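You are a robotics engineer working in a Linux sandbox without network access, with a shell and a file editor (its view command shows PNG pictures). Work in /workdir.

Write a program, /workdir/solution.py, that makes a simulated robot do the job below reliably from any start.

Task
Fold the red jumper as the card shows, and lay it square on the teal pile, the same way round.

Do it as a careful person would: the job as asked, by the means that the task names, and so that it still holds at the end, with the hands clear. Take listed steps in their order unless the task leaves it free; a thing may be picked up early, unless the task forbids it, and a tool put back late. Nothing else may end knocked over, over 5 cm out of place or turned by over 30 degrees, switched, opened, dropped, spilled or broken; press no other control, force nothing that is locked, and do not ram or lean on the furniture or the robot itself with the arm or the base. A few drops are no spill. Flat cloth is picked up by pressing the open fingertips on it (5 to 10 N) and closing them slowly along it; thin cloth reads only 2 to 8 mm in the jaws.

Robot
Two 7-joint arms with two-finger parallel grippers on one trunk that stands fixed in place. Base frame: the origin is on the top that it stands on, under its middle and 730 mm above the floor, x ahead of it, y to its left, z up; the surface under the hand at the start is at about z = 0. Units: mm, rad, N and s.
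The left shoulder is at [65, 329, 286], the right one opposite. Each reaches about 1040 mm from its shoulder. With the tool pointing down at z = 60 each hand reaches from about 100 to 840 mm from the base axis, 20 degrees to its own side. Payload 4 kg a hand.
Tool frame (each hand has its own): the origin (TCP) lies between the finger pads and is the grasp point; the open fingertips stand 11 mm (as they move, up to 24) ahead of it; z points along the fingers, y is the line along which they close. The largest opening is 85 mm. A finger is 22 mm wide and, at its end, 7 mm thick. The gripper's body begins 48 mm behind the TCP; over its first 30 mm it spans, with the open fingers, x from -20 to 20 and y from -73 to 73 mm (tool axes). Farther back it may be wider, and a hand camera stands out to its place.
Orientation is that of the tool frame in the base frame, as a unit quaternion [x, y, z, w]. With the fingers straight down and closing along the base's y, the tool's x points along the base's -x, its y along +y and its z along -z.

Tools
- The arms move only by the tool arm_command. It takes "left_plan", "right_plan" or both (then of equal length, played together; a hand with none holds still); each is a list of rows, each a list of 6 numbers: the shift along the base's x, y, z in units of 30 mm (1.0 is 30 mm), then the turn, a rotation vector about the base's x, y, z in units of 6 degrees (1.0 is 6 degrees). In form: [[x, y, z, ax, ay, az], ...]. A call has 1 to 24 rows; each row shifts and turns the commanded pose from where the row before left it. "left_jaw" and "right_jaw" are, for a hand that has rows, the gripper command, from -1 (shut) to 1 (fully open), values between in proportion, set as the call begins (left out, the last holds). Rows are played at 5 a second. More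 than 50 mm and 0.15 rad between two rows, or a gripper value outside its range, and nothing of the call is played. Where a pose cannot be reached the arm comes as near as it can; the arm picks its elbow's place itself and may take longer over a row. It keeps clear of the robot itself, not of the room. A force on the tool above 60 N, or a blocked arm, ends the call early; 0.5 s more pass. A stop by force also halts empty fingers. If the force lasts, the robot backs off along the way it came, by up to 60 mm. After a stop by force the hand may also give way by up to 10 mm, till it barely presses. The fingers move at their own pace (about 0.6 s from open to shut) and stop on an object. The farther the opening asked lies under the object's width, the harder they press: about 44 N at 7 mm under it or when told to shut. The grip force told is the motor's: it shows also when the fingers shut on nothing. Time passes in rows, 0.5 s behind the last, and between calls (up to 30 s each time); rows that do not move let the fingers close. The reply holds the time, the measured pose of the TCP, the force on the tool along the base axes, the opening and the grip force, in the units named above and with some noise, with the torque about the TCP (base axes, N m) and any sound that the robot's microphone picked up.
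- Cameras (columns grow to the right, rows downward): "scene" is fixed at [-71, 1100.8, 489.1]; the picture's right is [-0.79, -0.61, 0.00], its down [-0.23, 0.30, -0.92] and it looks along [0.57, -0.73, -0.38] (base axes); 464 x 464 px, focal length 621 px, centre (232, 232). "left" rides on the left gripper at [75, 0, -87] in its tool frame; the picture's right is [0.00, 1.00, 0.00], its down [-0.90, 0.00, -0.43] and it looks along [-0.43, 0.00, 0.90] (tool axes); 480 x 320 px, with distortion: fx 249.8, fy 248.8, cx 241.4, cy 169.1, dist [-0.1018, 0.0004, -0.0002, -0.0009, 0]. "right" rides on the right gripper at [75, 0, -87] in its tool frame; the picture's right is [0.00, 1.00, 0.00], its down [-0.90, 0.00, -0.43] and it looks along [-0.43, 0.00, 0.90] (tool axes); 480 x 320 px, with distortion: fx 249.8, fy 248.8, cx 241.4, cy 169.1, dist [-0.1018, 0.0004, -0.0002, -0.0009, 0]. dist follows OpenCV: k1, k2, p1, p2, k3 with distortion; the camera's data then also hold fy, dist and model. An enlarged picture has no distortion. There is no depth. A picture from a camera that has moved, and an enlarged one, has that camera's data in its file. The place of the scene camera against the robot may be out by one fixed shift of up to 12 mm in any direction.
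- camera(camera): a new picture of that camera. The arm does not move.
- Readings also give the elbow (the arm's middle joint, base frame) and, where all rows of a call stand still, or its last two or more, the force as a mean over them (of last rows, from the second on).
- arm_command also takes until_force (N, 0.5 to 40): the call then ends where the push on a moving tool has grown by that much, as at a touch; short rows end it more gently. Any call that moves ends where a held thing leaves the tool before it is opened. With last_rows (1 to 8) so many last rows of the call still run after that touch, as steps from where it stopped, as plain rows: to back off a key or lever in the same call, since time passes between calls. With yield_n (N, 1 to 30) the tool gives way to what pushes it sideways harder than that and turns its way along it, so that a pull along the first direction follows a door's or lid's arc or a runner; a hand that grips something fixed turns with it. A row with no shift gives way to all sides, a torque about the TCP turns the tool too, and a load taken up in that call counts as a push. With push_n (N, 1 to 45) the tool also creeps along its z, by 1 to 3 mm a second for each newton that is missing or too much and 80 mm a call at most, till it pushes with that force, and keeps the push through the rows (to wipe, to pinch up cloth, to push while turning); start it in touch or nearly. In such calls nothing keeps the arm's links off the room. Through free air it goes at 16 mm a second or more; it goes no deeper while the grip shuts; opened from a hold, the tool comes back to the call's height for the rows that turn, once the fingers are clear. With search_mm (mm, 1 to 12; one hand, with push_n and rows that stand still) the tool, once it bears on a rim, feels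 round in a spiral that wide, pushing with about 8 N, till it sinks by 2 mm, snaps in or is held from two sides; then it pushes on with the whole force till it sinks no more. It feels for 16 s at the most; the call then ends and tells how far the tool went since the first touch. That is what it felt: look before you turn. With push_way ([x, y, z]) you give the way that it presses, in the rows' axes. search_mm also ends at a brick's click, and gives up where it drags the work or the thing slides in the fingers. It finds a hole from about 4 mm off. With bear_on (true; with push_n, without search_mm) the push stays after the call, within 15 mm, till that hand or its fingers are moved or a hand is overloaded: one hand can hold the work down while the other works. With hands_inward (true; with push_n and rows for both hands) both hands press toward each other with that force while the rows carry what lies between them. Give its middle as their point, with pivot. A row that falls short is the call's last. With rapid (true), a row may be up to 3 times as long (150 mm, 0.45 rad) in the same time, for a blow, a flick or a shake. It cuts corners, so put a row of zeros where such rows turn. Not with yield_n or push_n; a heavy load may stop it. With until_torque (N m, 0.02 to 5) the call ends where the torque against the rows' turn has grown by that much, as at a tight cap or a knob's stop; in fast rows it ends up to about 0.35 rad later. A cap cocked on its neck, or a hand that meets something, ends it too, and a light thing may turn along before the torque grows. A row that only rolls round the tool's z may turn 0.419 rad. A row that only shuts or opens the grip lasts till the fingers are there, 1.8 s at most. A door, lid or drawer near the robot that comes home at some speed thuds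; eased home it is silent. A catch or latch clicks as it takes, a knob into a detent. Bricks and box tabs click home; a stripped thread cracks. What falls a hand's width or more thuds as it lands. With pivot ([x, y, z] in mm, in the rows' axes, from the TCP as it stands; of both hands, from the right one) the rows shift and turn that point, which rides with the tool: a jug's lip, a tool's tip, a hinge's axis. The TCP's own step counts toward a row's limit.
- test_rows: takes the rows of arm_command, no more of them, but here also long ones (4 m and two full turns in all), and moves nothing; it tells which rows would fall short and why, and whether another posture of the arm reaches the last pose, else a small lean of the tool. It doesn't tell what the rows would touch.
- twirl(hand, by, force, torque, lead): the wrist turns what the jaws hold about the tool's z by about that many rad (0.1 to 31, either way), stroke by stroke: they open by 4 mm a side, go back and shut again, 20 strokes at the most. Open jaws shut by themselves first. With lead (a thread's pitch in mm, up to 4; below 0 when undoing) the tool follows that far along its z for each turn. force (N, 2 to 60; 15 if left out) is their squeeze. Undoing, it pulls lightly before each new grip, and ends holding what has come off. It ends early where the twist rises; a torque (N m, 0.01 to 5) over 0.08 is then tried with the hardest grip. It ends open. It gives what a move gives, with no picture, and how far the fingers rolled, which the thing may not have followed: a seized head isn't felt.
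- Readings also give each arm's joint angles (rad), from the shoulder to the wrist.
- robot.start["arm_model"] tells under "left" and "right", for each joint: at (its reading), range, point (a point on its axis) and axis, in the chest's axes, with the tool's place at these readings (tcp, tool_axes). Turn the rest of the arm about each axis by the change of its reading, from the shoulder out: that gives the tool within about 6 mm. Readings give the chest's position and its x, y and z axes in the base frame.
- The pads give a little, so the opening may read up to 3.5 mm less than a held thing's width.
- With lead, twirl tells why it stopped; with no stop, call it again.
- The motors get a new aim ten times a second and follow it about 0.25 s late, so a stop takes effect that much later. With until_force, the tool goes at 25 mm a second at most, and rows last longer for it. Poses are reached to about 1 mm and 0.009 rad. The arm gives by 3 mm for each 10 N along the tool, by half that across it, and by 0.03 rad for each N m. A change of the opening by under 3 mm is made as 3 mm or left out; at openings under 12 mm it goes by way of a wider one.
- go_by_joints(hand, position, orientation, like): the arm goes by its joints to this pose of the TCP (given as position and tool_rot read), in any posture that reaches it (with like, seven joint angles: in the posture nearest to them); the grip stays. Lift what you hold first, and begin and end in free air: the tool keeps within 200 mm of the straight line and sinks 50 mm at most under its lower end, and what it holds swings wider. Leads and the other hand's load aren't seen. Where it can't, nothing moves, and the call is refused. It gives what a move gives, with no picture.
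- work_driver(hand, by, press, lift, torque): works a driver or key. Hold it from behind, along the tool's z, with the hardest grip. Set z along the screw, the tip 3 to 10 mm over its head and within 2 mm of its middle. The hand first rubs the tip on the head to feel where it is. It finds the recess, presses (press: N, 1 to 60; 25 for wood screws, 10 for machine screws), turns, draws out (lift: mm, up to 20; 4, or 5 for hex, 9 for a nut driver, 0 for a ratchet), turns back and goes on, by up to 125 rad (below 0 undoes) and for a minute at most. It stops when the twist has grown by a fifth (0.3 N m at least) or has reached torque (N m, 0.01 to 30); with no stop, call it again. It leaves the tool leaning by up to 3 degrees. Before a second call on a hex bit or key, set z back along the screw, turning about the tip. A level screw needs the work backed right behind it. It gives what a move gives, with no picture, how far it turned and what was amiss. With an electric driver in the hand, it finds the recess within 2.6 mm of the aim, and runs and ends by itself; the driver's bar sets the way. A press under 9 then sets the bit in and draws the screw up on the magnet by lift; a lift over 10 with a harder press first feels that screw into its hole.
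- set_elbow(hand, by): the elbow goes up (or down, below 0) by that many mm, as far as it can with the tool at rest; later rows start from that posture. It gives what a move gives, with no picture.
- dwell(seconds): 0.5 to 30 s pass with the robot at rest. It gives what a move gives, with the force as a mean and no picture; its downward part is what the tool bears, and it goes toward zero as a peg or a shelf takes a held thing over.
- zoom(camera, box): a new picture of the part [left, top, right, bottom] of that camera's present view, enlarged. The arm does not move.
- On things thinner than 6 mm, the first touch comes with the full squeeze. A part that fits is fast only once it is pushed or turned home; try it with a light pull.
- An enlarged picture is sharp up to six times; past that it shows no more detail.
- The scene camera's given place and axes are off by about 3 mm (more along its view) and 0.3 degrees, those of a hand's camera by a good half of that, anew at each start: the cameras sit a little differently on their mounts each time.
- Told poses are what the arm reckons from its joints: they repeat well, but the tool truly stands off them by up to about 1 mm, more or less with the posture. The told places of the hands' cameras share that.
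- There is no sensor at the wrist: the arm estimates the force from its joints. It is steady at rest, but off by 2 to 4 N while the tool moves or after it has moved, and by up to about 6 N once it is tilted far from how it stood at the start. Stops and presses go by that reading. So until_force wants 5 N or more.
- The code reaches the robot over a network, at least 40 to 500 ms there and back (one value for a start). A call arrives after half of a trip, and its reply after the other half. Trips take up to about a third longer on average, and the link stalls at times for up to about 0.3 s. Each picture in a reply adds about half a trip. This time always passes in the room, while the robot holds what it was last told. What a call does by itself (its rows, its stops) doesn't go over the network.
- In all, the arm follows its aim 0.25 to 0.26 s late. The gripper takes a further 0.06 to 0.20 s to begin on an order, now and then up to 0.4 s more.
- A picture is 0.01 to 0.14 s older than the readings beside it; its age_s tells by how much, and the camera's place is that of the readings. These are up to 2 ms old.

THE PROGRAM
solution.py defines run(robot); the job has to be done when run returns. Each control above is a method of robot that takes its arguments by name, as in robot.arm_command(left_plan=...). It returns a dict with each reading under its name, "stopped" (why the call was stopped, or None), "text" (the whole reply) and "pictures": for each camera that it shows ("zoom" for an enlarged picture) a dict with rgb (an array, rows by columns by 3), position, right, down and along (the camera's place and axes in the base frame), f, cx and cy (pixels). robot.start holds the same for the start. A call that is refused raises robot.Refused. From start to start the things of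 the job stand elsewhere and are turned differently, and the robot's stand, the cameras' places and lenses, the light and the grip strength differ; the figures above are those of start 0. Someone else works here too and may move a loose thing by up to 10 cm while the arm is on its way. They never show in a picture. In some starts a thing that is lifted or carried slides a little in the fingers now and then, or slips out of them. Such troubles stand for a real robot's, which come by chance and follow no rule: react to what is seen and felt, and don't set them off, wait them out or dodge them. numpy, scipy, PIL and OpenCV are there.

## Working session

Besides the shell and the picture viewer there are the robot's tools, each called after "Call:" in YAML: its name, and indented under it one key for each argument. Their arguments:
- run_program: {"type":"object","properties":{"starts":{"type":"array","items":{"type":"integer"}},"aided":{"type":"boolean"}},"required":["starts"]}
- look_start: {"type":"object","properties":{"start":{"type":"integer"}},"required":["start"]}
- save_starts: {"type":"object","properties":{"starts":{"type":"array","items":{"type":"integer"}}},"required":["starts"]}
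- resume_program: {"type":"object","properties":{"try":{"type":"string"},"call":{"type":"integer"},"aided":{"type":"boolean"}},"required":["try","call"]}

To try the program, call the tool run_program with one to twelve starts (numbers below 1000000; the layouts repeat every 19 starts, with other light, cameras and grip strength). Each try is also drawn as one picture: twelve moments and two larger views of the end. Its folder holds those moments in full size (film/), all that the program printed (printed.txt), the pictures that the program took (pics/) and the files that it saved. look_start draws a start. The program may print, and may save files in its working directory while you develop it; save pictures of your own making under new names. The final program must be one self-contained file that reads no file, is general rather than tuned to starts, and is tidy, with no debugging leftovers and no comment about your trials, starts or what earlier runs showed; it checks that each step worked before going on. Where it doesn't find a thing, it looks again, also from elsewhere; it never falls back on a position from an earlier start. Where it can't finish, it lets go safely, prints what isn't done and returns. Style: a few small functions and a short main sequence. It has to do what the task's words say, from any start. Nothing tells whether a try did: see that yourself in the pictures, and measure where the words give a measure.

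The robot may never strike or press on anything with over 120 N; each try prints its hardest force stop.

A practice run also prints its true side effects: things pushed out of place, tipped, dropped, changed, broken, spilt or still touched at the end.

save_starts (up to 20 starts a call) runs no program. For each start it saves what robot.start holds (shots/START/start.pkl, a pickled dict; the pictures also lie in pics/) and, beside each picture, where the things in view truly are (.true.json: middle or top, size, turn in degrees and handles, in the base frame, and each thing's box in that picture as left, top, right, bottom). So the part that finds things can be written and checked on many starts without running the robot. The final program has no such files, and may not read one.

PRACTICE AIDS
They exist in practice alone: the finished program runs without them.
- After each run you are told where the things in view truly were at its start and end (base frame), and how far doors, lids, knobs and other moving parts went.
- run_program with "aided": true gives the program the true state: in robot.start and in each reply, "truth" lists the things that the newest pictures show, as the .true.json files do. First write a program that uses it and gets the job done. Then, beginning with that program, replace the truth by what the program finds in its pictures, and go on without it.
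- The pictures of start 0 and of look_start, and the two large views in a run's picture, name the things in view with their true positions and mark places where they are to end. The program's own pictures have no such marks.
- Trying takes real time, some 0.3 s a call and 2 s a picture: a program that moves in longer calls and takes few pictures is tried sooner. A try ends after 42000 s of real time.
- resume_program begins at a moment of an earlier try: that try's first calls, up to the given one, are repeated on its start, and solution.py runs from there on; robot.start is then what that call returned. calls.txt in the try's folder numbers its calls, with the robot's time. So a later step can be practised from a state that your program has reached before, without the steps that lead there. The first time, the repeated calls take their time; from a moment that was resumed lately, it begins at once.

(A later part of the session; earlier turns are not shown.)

View /workdir/my/m.png

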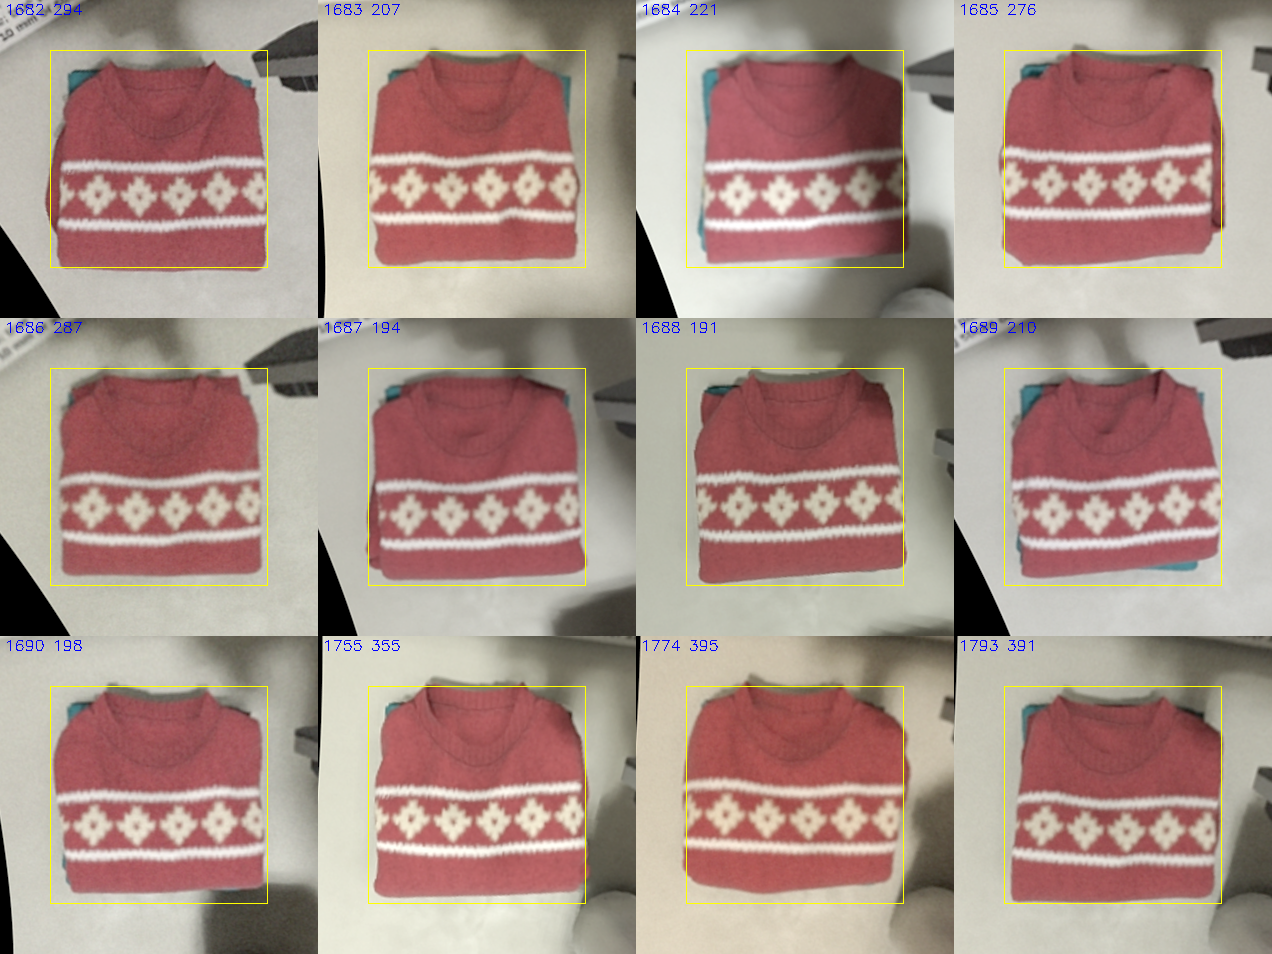

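```bash
cd /workdir && wc solution.py && cat src/a_motion.py src/b_vision.py
```

```text
 1112  7703 55480 solution.py
"""Folds the red jumper as the card shows and lays it on the teal pile.

Lengths are in mm and angles in degrees. A pose is that of the shut fingertips:
x, y, z, the heading of the hand's camera, and how far the tool points off the
vertical along x and y. On the jumper, u runs from the neck to the hem and v to
the robot's left.
"""
from functools import partial

import cv2
import numpy as np
from scipy.spatial.transform import Rotation, Slerp

HANDS = ('left', 'right')
SIDE = {'left': 1, 'right': -1}
OTHER = {'left': 'right', 'right': 'left'}

UPPER_ARM, FOREARM, HAND, TIP = 421, 314, 334, 24
CARD_HALF, CARD_HEIGHT, CARD_SLOPE = 210, 265, 0.5
CARD_TO_WALL, CARD_TO_CORNER, SHELF_DEPTH, SHELF_HEIGHT = 223, 1180, 250, 608
NEAREST, FARTHEST, MOST_BEND = 256, 722, 1.94


class Trouble(Exception):
    """A step did not work."""


class Knock(Exception):
    """A hand has met something hard, so the room is not as it seemed."""


# ---------------------------------------------------------------- geometry

def unit(angle):
    return np.array([np.cos(np.radians(angle)), np.sin(np.radians(angle))])


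def bearing(vector):
    return np.degrees(np.arctan2(vector[1], vector[0]))


def wrap(angle, period=360):
    return (angle + period / 2) % period - period / 2


def length(vectors):
    return np.linalg.norm(vectors, axis=-1, keepdims=True)


class Frame:
    """Axes u, v on the table."""

    def __init__(self, origin, angle):
        self.origin, self.angle = np.array(origin, float), angle
        self.u, self.v = unit(angle), unit(angle + 90)

    def at(self, u, v):
        return self.origin + u * self.u + v * self.v

    def local(self, points):
        return (points - self.origin) @ np.array([self.u, self.v]).T


def pose(xy, z, heading, lean=(0, 0)):
    return np.array([*xy, z, heading, *lean], float)


def shifted(p, xy=(0, 0), z=0):
    return p + pose(xy, z, 0)


def rotation(p):
    lean = np.stack([p[..., 5], -p[..., 4], 0 * p[..., 4]], -1)
    turn = Rotation.from_rotvec(p[..., 3:4] * [0, 0, 1], degrees=True)
    return Rotation.from_rotvec(lean, degrees=True) * turn * Rotation.from_quat([1, 0, 0, 0])


def shoulder(hand):
    return np.array([60, 330 * SIDE[hand], 286.0])


def wrist_at(p):
    return p[..., :3] - rotation(p).apply([0, 0, HAND])


def hand_parts(path, wrist):
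    """The middles of the gripper's body and of its camera."""
    body = path[:, :3] + (wrist - path[:, :3]) / 3
    return body, body + 75 * np.c_[unit(path[:, 3]).T, 0 * path[:, 3]]


def drawn_back(width):
    """How far the open fingertips stand behind the shut ones."""
    return np.interp(width, [0, 20, 40, 60, 85], [0, 0.4, 2.1, 5.6, 13])


def elbow_at(hand, wrist, swing):
    """Where the elbow is when it is swung outward by that angle from its highest place."""
    reach = length(wrist - shoulder(hand))
    along = (wrist - shoulder(hand)) / reach
    out = np.cross([0, 0, 1], along)
    out /= length(out)
    foot = (UPPER_ARM ** 2 - FOREARM ** 2 + reach ** 2) / (2 * reach)
    radius = np.sqrt(np.maximum(UPPER_ARM ** 2 - foot ** 2, 1))
    up, aside = unit(swing)
    return shoulder(hand) + foot * along + radius * (up * np.cross(along, out) + aside * SIDE[hand] * out)


def arm_points(hand, wrist, swings):
    """Points along the forearm and the upper arm, for each of these swings."""
    elbows, parts = elbow_at(hand, wrist, np.c_[swings]), np.linspace(0, 1, 5)[:, None, None]
    return np.concatenate([elbows + parts * (wrist - elbows), elbows + parts[1:3] * (shoulder(hand) - elbows)])


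def leans_back(hand, wrists):
    """Whether the upper arm passes the upright on this path; there a swing of the elbow would twist the shoulder."""
    return length(wrists - shoulder(hand) - [0, 0, UPPER_ARM]).min() < FOREARM + 5


def joint_angles(hand, wrist, turn, swing):
    elbow = elbow_at(hand, wrist, swing)
    upper = elbow - shoulder(hand)
    ahead = np.sign(upper[:2] @ (wrist - shoulder(hand))[:2])
    j1, j2 = np.radians(bearing(ahead * upper)), ahead * np.arccos(upper[2] / UPPER_ARM)
    link = Rotation.from_euler('ZY', [j1, j2])
    fore = link.inv().apply(wrist - elbow)
    j3, j4 = np.radians(bearing(fore)), np.arccos(fore[2] / length(fore)[0])
    link = link * Rotation.from_euler('ZY', [j3, j4])
    j5, j6, j7 = (link.inv() * turn).as_euler('ZYZ')
    k = SIDE[hand]
    return np.array([-k * j1, j2, k * j3, j4, k * j5, j6, k * wrap(j7 - np.pi, 2 * np.pi)])


def drifting(hand, wrists, turns, swing):
    """The swings of the elbow along a path on which the arm moves its joints as little as it can."""
    swings = [swing]
    for i in range(1, len(wrists)):
        before = joint_angles(hand, wrists[i - 1], turns[i - 1], swings[-1])
        same, more = (wrap(joint_angles(hand, wrists[i], turns[i], swings[-1] + a) - before, np.pi) for a in (0, 1))
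        swings.append(swings[-1] - np.clip((more - same) @ same / ((more - same) @ (more - same)), -6, 6))
    return np.array(swings)[:, None]


# ---------------------------------------------------------------- moving

class Arms:
    """Moves the hands along paths and keeps wrists and elbows clear of the room."""

    def __init__(self, robot):
        self.robot, self.state = robot, robot.start
        self.card = None
        self.heading, self.sunk = {}, dict.fromkeys(HANDS, 0)
        for hand in HANDS:
            azimuth = bearing(np.array(self.state[hand + '_position']) - shoulder(hand))
            self.heading[hand] = azimuth - SIDE[hand] * np.degrees(self.state[hand + '_joint angles'][6])

    @property
    def wall(self):
        return self.card[0] + CARD_TO_WALL

    def pose(self, hand):
        tool = Rotation.from_quat(self.state[hand + '_tool_rot'])
        axis = tool.apply([0, 0, 1])
        lean = unit(bearing(axis)) * np.degrees(np.arccos(np.clip(-axis[2], -1, 1)))
        upright = Rotation.from_rotvec([-lean[1], lean[0], 0], degrees=True) * tool
        heading = self.heading[hand] + wrap(bearing(upright.apply([1, 0, 0])) - self.heading[hand])
        return np.array([*(self.state[hand + '_position'] + TIP * axis + self.sunk[hand]), heading, *lean])

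    def width(self, hand):
        return self.state[hand + '_width']

    def wrist_flipped(self, hand):
        """Whether the wrist is bent backward, which leaves the hand little room to turn."""
        return self.state[hand + '_joint angles'][5] < 0

    def overlap(self, points, radius):
        """How far, along x, balls at these points reach into the wall, its shelf or the card."""
        x, y, z = (points + [radius, 0, 0]).T
        shelf = np.minimum(x - (self.wall - SHELF_DEPTH), 3 * (z + radius - SHELF_HEIGHT))
        card = np.min([x + radius / 4 - self.card[0] - CARD_SLOPE * np.minimum(z, CARD_HEIGHT),
                       2 * (CARD_HEIGHT + radius - z), 2 * (CARD_HALF + radius - abs(y - self.card[1]))], 0)
        return np.max([x - self.wall, shelf, card, 0 * x], 0)

    def swing(self, hand):
        """By how much the elbow is swung outward now."""
        elbows = elbow_at(hand, wrist_at(self.pose(hand)), np.arange(-90, 91)[:, None])
        return np.argmin(length(elbows - self.state[hand + '_elbow'])) - 90

    def elbow_overlap(self, hand, wrists, swing):
        """How far, for each place of the wrist, the elbow reaches into the shelf and into the side wall."""
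        elbows = elbow_at(hand, wrists, swing)
        (x, y, z), axle = elbows.T, np.cross(elbows - shoulder(hand), wrists - elbows)
        needed = np.interp(abs(axle / length(axle)).T[0], [0.65, 0.85], [85, 101])
        gap = np.hypot(np.maximum(self.wall - SHELF_DEPTH - x, 0), np.maximum(SHELF_HEIGHT - z, 0))
        return np.maximum([needed - gap, self.card[1] - CARD_TO_CORNER + 133 - y], 0)

    def elbow_fault(self, hand, wrists, swings, margin):
        return max(self.elbow_overlap(hand, wrists, swings + off).max() for off in (-margin, 0, margin))

    def swing_elbow(self, hand, swing):
        """Lifts or lowers the elbow toward that swing, as far as that goes without passing over the top."""
        wrist, now = wrist_at(self.pose(hand)), self.swing(hand)
        aim = np.sign(now) * max(swing * np.sign(now), 12)
        if abs(aim - now) > 4 and (swing * now > 0 or abs(now) > 12):
            by = elbow_at(hand, wrist, aim)[2] - elbow_at(hand, wrist, now)[2]
            self.state = self.robot.set_elbow(hand=hand, by=float(by))

    def can_flip(self, hand):
        """Whether the hand has the free air that its arm needs to go by its joints."""
        p = self.pose(hand)
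        return p[2] > 45 and length(p[:3] - self.pose(OTHER[hand])[:3])[0] > 150

    def swing_costs(self, hand, wrists, turns, rows):
        """For each swing that the elbow could take, how badly it would fare in the next rows of this path."""
        now, near = self.swing(hand), wrists[:rows]
        drift = drifting(hand, near, turns[:rows], now) - now
        outward = self.elbow_fault(hand, wrists, 10, 12) / 4

        def cost(a):
            on_way = self.elbow_overlap(hand, wrists[0], np.linspace(now, a, 12)[:, None]).max(0)
            return (self.elbow_fault(hand, near, a + drift, 4 if a == now else 9) + abs(a - now) / 15
                    + outward * (a + drift.max() > (-3 if a == now else -9)) + 3 * max(on_way.max() - max(on_way[0], 8), 0))
        free = self.can_flip(hand)
        swings = [a for a in range(-51, 82, 3) if abs(a) > 10 and abs(a - now) > 4 and (free or a * now > 0)]
        return {a: cost(a) for a in [now] + swings if a >= now or elbow_at(hand, wrists[0], a)[0] > 40}

    def mind_elbows(self, costs):
        """Takes the cheapest pair of swings that keeps the arms apart."""
        left, right = (costs.get(h, {self.swing(h): 0}) for h in HANDS)
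        limbs = [arm_points(h, wrist_at(self.pose(h)), list(c)) for h, c in zip(HANDS, (left, right))]
        gaps = length(limbs[0][:, None, :, None] - limbs[1][:, None]).min((0, 1, 4))
        total = np.hypot(np.c_[list(left.values())], list(right.values())) + 2 * np.maximum(138 - gaps, 0)
        best = {h: list(c)[i] for h, c, i in zip(HANDS, (left, right), np.unravel_index(total.argmin(), total.shape))}
        for hand in sorted((h for h in HANDS if best[h] != self.swing(h)), key=lambda h: self.swing(h) - best[h]):
            swing, p = best[hand], self.pose(hand)
            say('    elbow', hand, self.swing(hand), '->', swing, wrist_at(p).round(), 'cost', round(total.min()), 'gap', round(gaps.flat[total.argmin()]))  # dev
            self.swing_elbow(hand, swing)
            if self.can_flip(hand) and self.swing(hand) * swing <= 0 and abs(self.swing(hand) - swing) > 6:
                self.go_by_joints(hand, p, np.clip(swing, -12, 12))
                self.swing_elbow(hand, swing)
            if abs(self.swing(hand) - swing) > 6: say('    elbow got', self.swing(hand))  # dev

    def is_tight(self, hand, wrists, turns):
        """Whether the elbow may meet something on this path; from an upright upper arm, it can drift either way."""
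        upright = abs(self.state[hand + '_joint angles'][1]) < 0.2
        swings = [10, drifting(hand, wrists, turns, self.swing(hand))] + ([-20] if upright else [])
        if any(self.elbow_fault(hand, wrists, swing, 12) for swing in swings[2:]) and not any(self.elbow_fault(hand, wrists, swing, 12) for swing in swings[:2]): say('    newly tight', hand, wrists[0].round(), wrists[-1].round())  # dev
        return any(self.elbow_fault(hand, wrists, swing, 12) for swing in swings)

    def safe_rows(self, hand, wrists, turns):
        """How many rows can be played before the elbow has to be seen to again."""
        drift = drifting(hand, wrists[:7], turns[:7], -30) + 30
        return max([2] + [n for n in range(3, 7) if not self.elbow_fault(hand, wrists[:n + 1], drift[:n + 1] - 30, 6)])

    def wrist_push(self, hand, paths, wrists):
        """The shift that takes the wrist into reach, and it and the camera away from all that they could meet."""
        tips, wrist = paths[hand][:, :3], wrists[hand]
        (body, camera), (other_body, other_camera) = (hand_parts(paths[h], wrists[h]) for h in (hand, OTHER[hand]))
        reach = length(wrist - shoulder(hand))
        push = (wrist - shoulder(hand)) / reach * (np.clip(reach, NEAREST, FARTHEST) - reach)
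        forearm = (wrist - elbow_at(hand, wrist, 0)) / FOREARM
        inward, outward = (2 * self.elbow_overlap(hand, wrist, swing)[0] for swing in (-22, 22))
        can_retreat = np.clip((reach[:, 0] - NEAREST - 20) / 40, 0, 1)
        knuckles = [tips + 0.22 * (wrist - tips) + 48 * k * np.c_[unit(paths[hand][:, 3] + 90).T, 0 * reach] for k in (-1, 1)]
        push[:, 0] -= np.max([self.overlap(wrist - back * forearm, room) for back, room in ((0, 68), (80, 52), (160, 56))]
                             + [4 * self.overlap(knuckle, 14) for knuckle in knuckles]
                             + [3 * self.overlap(camera, 26), inward * can_retreat], 0)
        push[:, 1] -= SIDE[hand] * np.minimum(inward, outward) * (1 - can_retreat)
        for h, part, room in ((hand, 0.4, 130), (OTHER[hand], 0.4, 135), (OTHER[hand], 1, 175)):
            off = (tips + part * (wrist - tips) - shoulder(h)) * [1, 1, 0]
            push[:, :1] += np.maximum(room - length(off), 0) / part
        bend = np.arccos(np.clip((forearm * (tips - wrist)).sum(1, keepdims=True) / HAND, -1, 1))
        push -= forearm * 150 * np.maximum(bend - MOST_BEND, 0)
        for off, room in ((wrist - wrists[OTHER[hand]], 175), (camera - other_body, 88), (body - other_camera, 88)):
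            push += off / length(off) * np.maximum(room - length(off), 0) * 88 / room
        return push

    def eased(self, paths):
        """The tool's turns along the paths, leant no more than the wrists need."""
        count = len(next(iter(paths.values())))
        both = {h: paths.get(h, np.tile(self.pose(h), (count, 1))) for h in HANDS}
        wanted = {h: -rotation(both[h]).apply([0, 0, 1]) for h in HANDS}
        wrist = {h: both[h][:, :3] + HAND * wanted[h] for h in HANDS}
        for _ in range(150):
            for h, path in paths.items():
                back = wrist[h] + 0.6 * self.wrist_push(h, both, wrist) - path[:, :3]
                wrist[h][1:] = (path[:, :3] + HAND * back / length(back))[1:]
        turns = {}
        for h, path in paths.items():
            back = (wrist[h] - path[:, :3]) / HAND
            least = np.c_[np.cross(wanted[h], back), 1 + (wanted[h] * back).sum(1)]
            turns[h] = Rotation.from_quat(least) * rotation(path)
        return turns

    def leant(self, hand, p, nearest=NEAREST):
        """The pose, leant across the fingers where that brings it into reach and leaves both tips level."""
        def cost(q):
            reach = length(wrist_at(q) - shoulder(hand))[0]
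            return abs(reach - np.clip(reach, nearest, FARTHEST)) + 2 * length(q - p)[0]
        return min((p + pose((0, 0), 0, 0, a * unit(p[3])) for a in range(-28, 29)), key=cost)

    def touching(self, goals, width, press):
        """The goals at the height where the lowest fingertip is that far into the table."""
        turns = self.eased({h: np.array([shifted(g, z=-press - g[2])] * 2) for h, g in goals.items()})
        corners = [[x, y * (width / 2 + 7), -drawn_back(width)] for x in (-11, 11) for y in (-1, 1)]
        return {h: pose(g[:2], -press - turns[h][1].apply(corners)[:, 2].min(), g[3], g[4:]) for h, g in goals.items()}

    def rows(self, goals, step, turn):
        """Places and turns of the tool, one for each row, through the goals."""
        knots = len(next(iter(goals.values())))
        fine = np.linspace(0, knots, 24 * knots + 1)
        paths = {h: np.array([np.interp(fine, range(knots + 1), c) for c in np.vstack([self.pose(h), g]).T]).T
                 for h, g in goals.items()}
        for h, path in paths.items():
            out = path[1:, :3] - shoulder(h)
            path[1:, :2] -= (out / length(out) * np.maximum(length(out) - (FARTHEST + HAND - 6), 0))[:, :2]
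        turns = self.eased(paths)
        places = {h: paths[h][:, :3] - turns[h].apply([0, 0, TIP]) for h in paths}
        cost = [length(np.diff(places[h], axis=0))[:, 0] / step for h in paths]
        cost += [np.degrees((turns[h][1:] * turns[h][:-1].inv()).magnitude()) / turn for h in paths]
        clock = np.r_[0, np.cumsum(np.max(cost, 0) + 1e-6)]
        stops = clock[::24]
        ticks = np.concatenate([[0]] + [np.linspace(a, b, int(np.ceil(b - a)) + 1)[1:] for a, b in zip(stops, stops[1:])])
        return {h: (np.array([np.interp(ticks, clock, c) for c in places[h].T]).T,
                    Slerp(clock, turns[h])(np.minimum(ticks, clock[-1]))) for h in paths}

    def move(self, goals, jaw=None, step=48, turn=8, pressing=False):
        """Takes each hand in goals through its pose or list of poses, both in step."""
        goals = {h: np.reshape(g, (-1, 6)) for h, g in goals.items()}
        rows = self.rows(goals, step, turn)
        count = len(next(iter(rows.values()))[0]) - 1
        wrists = {h: places - turns.apply([0, 0, HAND - TIP]) for h, (places, turns) in rows.items()}
        tight = [h for h in rows if self.is_tight(h, wrists[h], rows[h][1])]
        last = 0
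        while last < count:
            call, first = {}, last
            size = min([24] + [self.safe_rows(h, wrists[h][first:], rows[h][1][first:]) for h in tight])
            last = first + -((first - count) // -((first - count) // size))
            self.mind_elbows({h: self.swing_costs(h, wrists[h][first:], rows[h][1][first:], last + 3 - first)
                              for h in tight if not leans_back(h, wrists[h][first:])})
            for h, (places, turns) in rows.items():
                spins = (turns[first + 1:last + 1] * turns[first:last].inv()).as_rotvec(degrees=True)
                call[h + '_plan'] = np.c_[np.diff(places[first:last + 1], axis=0) / 30, spins / 6].tolist()
                if jaw is not None:
                    call[h + '_jaw'] = jaw / 42.5 - 1
            self.state = self.robot.arm_command(**call)
            for h, (places, turns) in rows.items():
                self.sunk[h] = (places[last] - self.state[h + '_position']) * (pressing and not self.state['stopped'])
                for aim in turns[first + 1:last + 1].apply([1, 0, 0]):
                    self.heading[h] += wrap(bearing(aim) - self.heading[h])
            if 'force' in (self.state['stopped'] or ''):
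                raise Knock('a hand met something hard')
            miss = max(length(places[last] - self.state[h + '_position'])[0] for h, (places, _) in rows.items())
            if miss > 30:
                raise Trouble(f"a move ended {miss:.0f} mm short ({self.state['stopped'] or 'out of reach'})")

    def hold(self, hands, jaw):
        self.move({h: self.pose(h) for h in hands}, jaw)

    def go_by_joints(self, hand, p, swing):
        try:
            self.state = self.robot.go_by_joints(hand=hand, position=self.state[hand + '_position'],
                                                 orientation=rotation(p).as_quat().tolist(),
                                                 like=joint_angles(hand, wrist_at(p), rotation(p), swing).tolist())
            self.heading[hand] = p[3]
        except self.robot.Refused:
            return

    def unwind(self, hand, heading=None):
        """Brings a free arm into its plain posture, elbow up as far as there is room, and turns the hand."""
        p = self.pose(hand)
        p[3] = p[3] if heading is None else heading
        swing = min(range(0, -37, -3), key=lambda a: self.elbow_fault(hand, wrist_at(p)[None], a, 9))
        self.swing_elbow(hand, swing)
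        if abs(joint_angles(hand, wrist_at(p), rotation(p), swing) - self.state[hand + '_joint angles']).max() > 0.45:
            self.go_by_joints(hand, p, swing)
        if abs(self.heading[hand] - p[3]) > 30:
            self.move({hand: p})

    def picture(self, camera):
        return self.robot.camera(camera=camera)['pictures'][camera]


# ---------------------------------------------------------------- seeing

RED, TEAL, PILE_HEIGHT, PILE_HALF = 0.17, -0.08, 51, 86
BODY_LENGTH, SHOULDER_OUT = 355, 152
FOLD_AT_SHOULDER, FOLD_AT_HEM = 94, 76
GRID = np.stack(np.meshgrid(np.arange(0, 780, 2.0), np.arange(-640, 900, 2.0), indexing='ij'), -1)


def project(picture, points):
    off = points - np.array(picture['position'])
    depth = np.maximum(off @ picture['along'], 1e-3)
    x, y = off @ picture['right'] / depth, off @ picture['down'] / depth
    k1, k2, p1, p2, k3 = picture.get('dist', np.zeros(5))
    r = np.minimum(x * x + y * y, 2.5)
    gain = 1 + r * (k1 + r * (k2 + r * k3))
    x, y = x * gain + 2 * p1 * x * y + p2 * (r + 2 * x * x), y * gain + p1 * (r + 2 * y * y) + 2 * p2 * x * y
    return picture['cx'] + picture['f'] * x, picture['cy'] + picture.get('fy', picture['f']) * y


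def redness(picture):
    """Above zero on red cloth and below it on teal, whatever the light."""
    rgb = cv2.GaussianBlur(picture['rgb'].astype(np.float32), (0, 0), 0.7)
    rgb *= 150 / np.percentile(rgb[:190].reshape(-1, 3), 60, axis=0)
    return (rgb[..., 0] - rgb[..., 1]) / (rgb.sum(-1) + 25)


def sample(picture, image, xy, z):
    """The image's values at a grid of places; 0 where they are out of view."""
    points = np.dstack([xy, np.broadcast_to(z, xy.shape[:2])])
    column, row = (a.astype(np.float32) for a in project(picture, points))
    return cv2.remap(image, column, row, cv2.INTER_LINEAR)


def largest_patch(mask, gap=3, link=1):
    """The table points of the largest part of a mask on GRID, its gaps filled and near pieces counted in."""
    mask = cv2.morphologyEx(mask.astype(np.uint8), cv2.MORPH_CLOSE, np.ones((gap, gap), np.uint8))
    mask = cv2.medianBlur(mask, 3)
    count, labels, stats, _ = cv2.connectedComponentsWithStats(cv2.dilate(mask, np.ones((link, link), np.uint8)))
    return GRID[labels * mask == 1 + np.argmax(stats[1:, 4])] if count > 1 else np.empty((0, 2))


def find_card(picture, near=None):
    """The middle of the card's foot, from its four red figures; None if they don't show."""
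    feet = GRID[120::2, 320::2]
    figures = [(y, z) for y in (-108, -92, 92, 108) for z in (93, 113, 180, 215)]
    blanks = [(y, z) for y in (-160, -45, 0, 45, 160) for z in (103, 160)] + [(y, z) for y in (-100, 100) for z in (60, 143)]
    red = np.clip(redness(picture) / 0.12, 0, 1).astype(np.float32)
    on, off = (np.mean([sample(picture, red, feet + [CARD_SLOPE * z, y], z) for y, z in spots], 0)
               for spots in (figures, blanks))
    score = cv2.GaussianBlur(on - off, (0, 0), 1.5)
    if near is not None:
        score[length(feet - near)[..., 0] > 115] = 0
    return feet[np.unravel_index(np.argmax(score), score.shape)] if score.max() > 0.25 else None


def find_pile(picture):
    """The frame of the teal pile's top seen from above, u toward its collar; None if it is not all in view."""
    red = sample(picture, redness(picture), GRID, PILE_HEIGHT - 6)
    teal = largest_patch(red < TEAL, 15)
    if len(teal) < 100:
        return None
    centre, size, angle = cv2.minAreaRect(teal.astype(np.float32))
    if not 165 < min(size) <= max(size) < 225:
        return None
    frames = [Frame(centre, wrap(angle + turn + 2)) for turn in (0, 90, 180, 270)]
    inside = (abs(frames[0].local(GRID)) < 72).all(-1)
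    band = GRID[inside & (red > 0.4 * np.median(red[inside]))]
    pile = min(frames, key=lambda f: f.local(band)[:, 0].mean() + f.local(band)[:, 0].std())
    return Frame(pile.at(0, -3.5), pile.angle)


def pile_shift(picture, pile):
    """How far the pile's collar end shows beyond where it lay."""
    teal = pile.local(GRID[sample(picture, redness(picture), GRID, PILE_HEIGHT - 6) < TEAL])
    end = teal[(abs(teal - [95, 0]) < [45, 80]).all(1), 0]
    return max(np.percentile(end, 97) - PILE_HALF, 0) if len(end) > 60 else 0


def misfit(picture, pile):
    """By how much the worst edge of the red jumper is off that of the pile."""
    points = pile.local(largest_patch(sample(picture, redness(picture), GRID, 76) > RED, 15)) - [pile_shift(picture, pile), 0]
    return max(abs(k * edge(points, axis, k, -70, 70) - PILE_HALF) for axis in (0, 1) for k in (-1, 1))


def find_bulge(picture, pile, k):
    """Where side k of the red jumper stands out most, as u and v, and the v at which that side should run."""
    points = pile.local(largest_patch(sample(picture, redness(picture), GRID, 70) > RED, 15))
    out = k * points[:, 1]
    return points[out > out.max() - 6, 0].mean(), k * out.max(), k * min(k * edge(points, 1, k, -70, 70), PILE_HALF)


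def find_band(picture, pile):
    """How far along the pile the upper line of the red jumper's band lies, and how it is turned."""
    red, local = sample(picture, redness(picture), GRID, 78), pile.local(GRID)
    collar = edge(pile.local(largest_patch(red > RED, 15)), 0, 1, -60, 60)
    inside = (abs(local[..., 1]) < 60) & (abs(local[..., 0] - collar + 85) < 45)
    band = local[inside & (red < 0.6 * np.median(red[inside]))]
    left, right = edge(band, 0, 1, 16, 56), edge(band, 0, 1, -56, -16)
    return (left + right) / 2, bearing([72, right - left])


def find_collar(picture, pile, line):
    """How far off the pile's middle the collar lies, from the dark arc of its seam above the band's line."""
    light = np.log(picture['rgb'][..., 0].astype(np.float32) + 8)
    seams = np.clip(cv2.GaussianBlur(light, (0, 0), 2) - cv2.GaussianBlur(light, (0, 0), 0.7), -0.03, 0.03)
    u, v = np.mgrid[12:28, -48:49][..., None]
    score = sum(sample(picture, seams, pile.at(line + u + 0.016 * t * t, v + t), 70) for t in range(-48, 49, 2))
    return v.flat[score.argmax()]


def find_tip(points, direction):
    """The middle of the cloth's outermost tip in that direction."""
    if not len(points):
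        raise Trouble('the red jumper is out of view')
    tip = points[np.argmax(points @ unit(direction))]
    return points[length(points - tip)[:, 0] < 40].mean(0)


def edge(points, axis, sign, low, high):
    """The cloth's usual outer limit along one axis, between two values of the other."""
    across = points[:, 1 - axis]
    strips = [points[(across >= a) & (across < a + 4), axis] for a in np.arange(low, high, 4)]
    limits = [(sign * strip).max() for strip in strips if len(strip)]
    if not limits:
        raise Trouble('the jumper does not lie as it should')
    return sign * (np.median(limits) + 0.7)


def sides(points, u):
    """The left and the right edge of the jumper's body at u."""
    body = points[abs(points[:, 1]) < 185]
    return np.array([edge(body, 1, k, u - 8, u + 8) for k in (1, -1)])


def find_body(points):
    """The frame of the spread jumper, from its hem and its sides."""
    body = Frame((0, np.median(points[points[:, 0] > points[:, 0].max() - 100, 1])), 0)
    back = np.array([-150, -120, -90, -60, -30])
    for _ in range(3):
        local = body.local(points)
        hem = edge(local, 0, 1, -70, 70)
        slope, v = np.polyfit(back, [sides(local, hem + b).mean() for b in back], 1)
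        skew = (edge(local, 0, 1, v - 95, v - 35) - edge(local, 0, 1, v + 35, v + 95)) / 130
        angle = body.angle + bearing([1, 0.6 * slope + 0.4 * skew])
        body = Frame(body.at(hem, v) - BODY_LENGTH * unit(angle), angle)
    return body


def find_cuff(points, k):
    """The middle of the end of the sleeve that lies out to side k, and the sleeve's direction."""
    root = np.array([96, 40 * k])
    sleeve = points[k * points[:, 1] > max(FOLD_AT_SHOULDER + 15, (k * points[:, 1]).max() - 70)] - root
    if len(sleeve) < 20:
        raise Trouble('the cuff was not found')
    end = sleeve[length(sleeve)[:, 0] > length(sleeve).max() - 45]
    along = end @ unit(bearing(end.mean(0)))
    reach = np.percentile(along, 97)
    direction = bearing(end[along > reach - 22].mean(0))
    return root + reach * unit(direction), direction


def find_packet(body, points):
    """The frame of the folded jumper at the middle of its collar end, and its length; a slight skew is only its shape."""
    turn = wrap(cv2.minAreaRect(points.astype(np.float32))[2], 90)
    turned = Frame((0, 0), turn if abs(turn) > 6 else 0)
    points = turned.local(points)
    top, v = points[:, 0].min(), points[:, 1].mean()
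    end = edge(points, 0, 1, v - 40, v + 40)
    v += np.mean([sides(points - [0, v], u) for u in (top + 90, end - 30)])
    return Frame(body.at(*turned.at(top, v)), body.angle + turned.angle), end - top
```

```bash
cd /workdir && cat src/c_hands.py
```

```text
# ---------------------------------------------------------------- handling and looking

EMPTY, THINNEST, ALL_LAYERS = 0.7, 1.2, 3.3


def arc(start, end, rise, count=6):
    """Poses over an arch from one pose to another."""
    part = np.linspace(0, np.pi, count + 1)[1:, None]
    return start + (end - start) * (1 - np.cos(part)) / 2 + np.sin(part) * pose((0, 0), rise, 0)


def pinch(arms, grips, width, inward=(0, 0), press=0.5, thickness=THINNEST):
    """Presses the open fingertips on the cloth and shuts them, the outer one sliding inward to the grip."""
    slide = np.array(inward) * width / 2
    if any(arms.overlap(g[:3], 22) for g in grips.values()):
        raise Trouble('the jumper lies too near to the wall or the card')
    for again in range(3):
        grips = {h: arms.leant(h, shifted(g, again * 3 * np.array(inward))) for h, g in grips.items()}
        down = arms.touching({h: shifted(g, -slide) for h, g in grips.items()}, width, press + again)
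        arms.move({h: [shifted(g, z=np.clip(arms.pose(h)[2], 60, 110)), shifted(g, z=50)] for h, g in down.items()}, jaw=width)
        arms.move(down, step=25, pressing=True)
        log(arms, 'down')  # dev
        arms.move({h: [g, g] for h, g in arms.touching(grips, 0, press + again).items()}, jaw=0, step=20, pressing=True)
        log(arms, 'shut')  # dev
        grips = {h: g for h, g in grips.items() if arms.width(h) < (THINNEST if again else thickness)}
        if not grips:
            return
        arms.hold(grips, 16)
        arms.move({h: shifted(arms.pose(h), z=60) for h in grips})
    raise Trouble('the fingers did not catch the cloth')


def check_held(arms, hands):
    if any(arms.width(h) < EMPTY for h in hands):
        raise Trouble('the jumper slipped out of the fingers')


def let_go(arms, hands, way, width=26):
    """Opens the fingers, strokes the edge flat along that way and lifts them."""
    log(arms, 'laid')  # dev
    arms.hold(hands, width)
    arms.move({h: [shifted(arms.pose(h), way, 9), shifted(arms.pose(h), way, 75)] for h in hands})


def put_down(arms):
    """Lowers whatever the hands hold, opens them and lifts them clear."""
    holding = [h for h in HANDS if EMPTY < arms.width(h) < 20]
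    for goal, hands, jaw in ((lambda p: shifted(p, z=min(100 - p[2], 0)), holding, None), (lambda p: p, HANDS, 40),
                             (lambda p: shifted(p, (-15, 0), max(170 - p[2], 0)), HANDS, 40)):
        try:
            if hands:
                arms.move({h: goal(arms.pose(h)) for h in hands}, jaw)
        except (Trouble, Knock):
            continue


def aside(arms, hand, y):
    """A pose where the hand waits on its own side of the line y."""
    return pose((arms.wall - 320, max(y + 330 * SIDE[hand], arms.card[1] - 920)), 155, 45 * SIDE[hand])


def outward(hand, xy):
    """The heading that puts the camera on the hand's own side, as far as its wrist turns."""
    k = SIDE[hand]
    return k * min(90, 138 + k * bearing(xy - shoulder(hand)[:2]))


def look(arms, y):
    """The table points that the jumper covers, each half seen by the hand above it."""
    back, above = {}, {}
    for h, k in SIDE.items():
        p, xy = arms.pose(h), np.array([min(arms.wall - 360, 350), y + 130 * k])
        above[h] = pose(xy, 380, outward(h, xy), (0, 6 * k))
        back[h] = [shifted(p, z=max(100 - p[2], 0)),
                   pose((np.clip(p[0], xy[0] - 60, xy[0] + 40), y + k * max(k * (p[1] - y), 130)), max(p[2], 170),
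                        p[3] if arms.wrist_flipped(h) else above[h][3])]
    for goals in (back, above):
        arms.move(goals, jaw=40)
        for h in HANDS:
            arms.unwind(h, above[h][3])
    log(arms, 'look')  # dev
    left, right = (sample(p, redness(p), GRID, 8) for p in map(arms.picture, HANDS))
    show_truth(arms)  # dev
    arms.move({h: shifted(arms.pose(h), z=-210) for h in HANDS})
    points = largest_patch(np.where(GRID[..., 1] > y, left, right) > RED)
    if len(points) < 300:
        raise Trouble('the red jumper was not found')
    return points


def look_down(arms, xy):
    """A picture from straight above that place, taken with the left hand leant clear of the shelf."""
    arms.move({'left': pose(xy + [38, -50], 300, 90, (20, 12))})
    return arms.picture('left')
```

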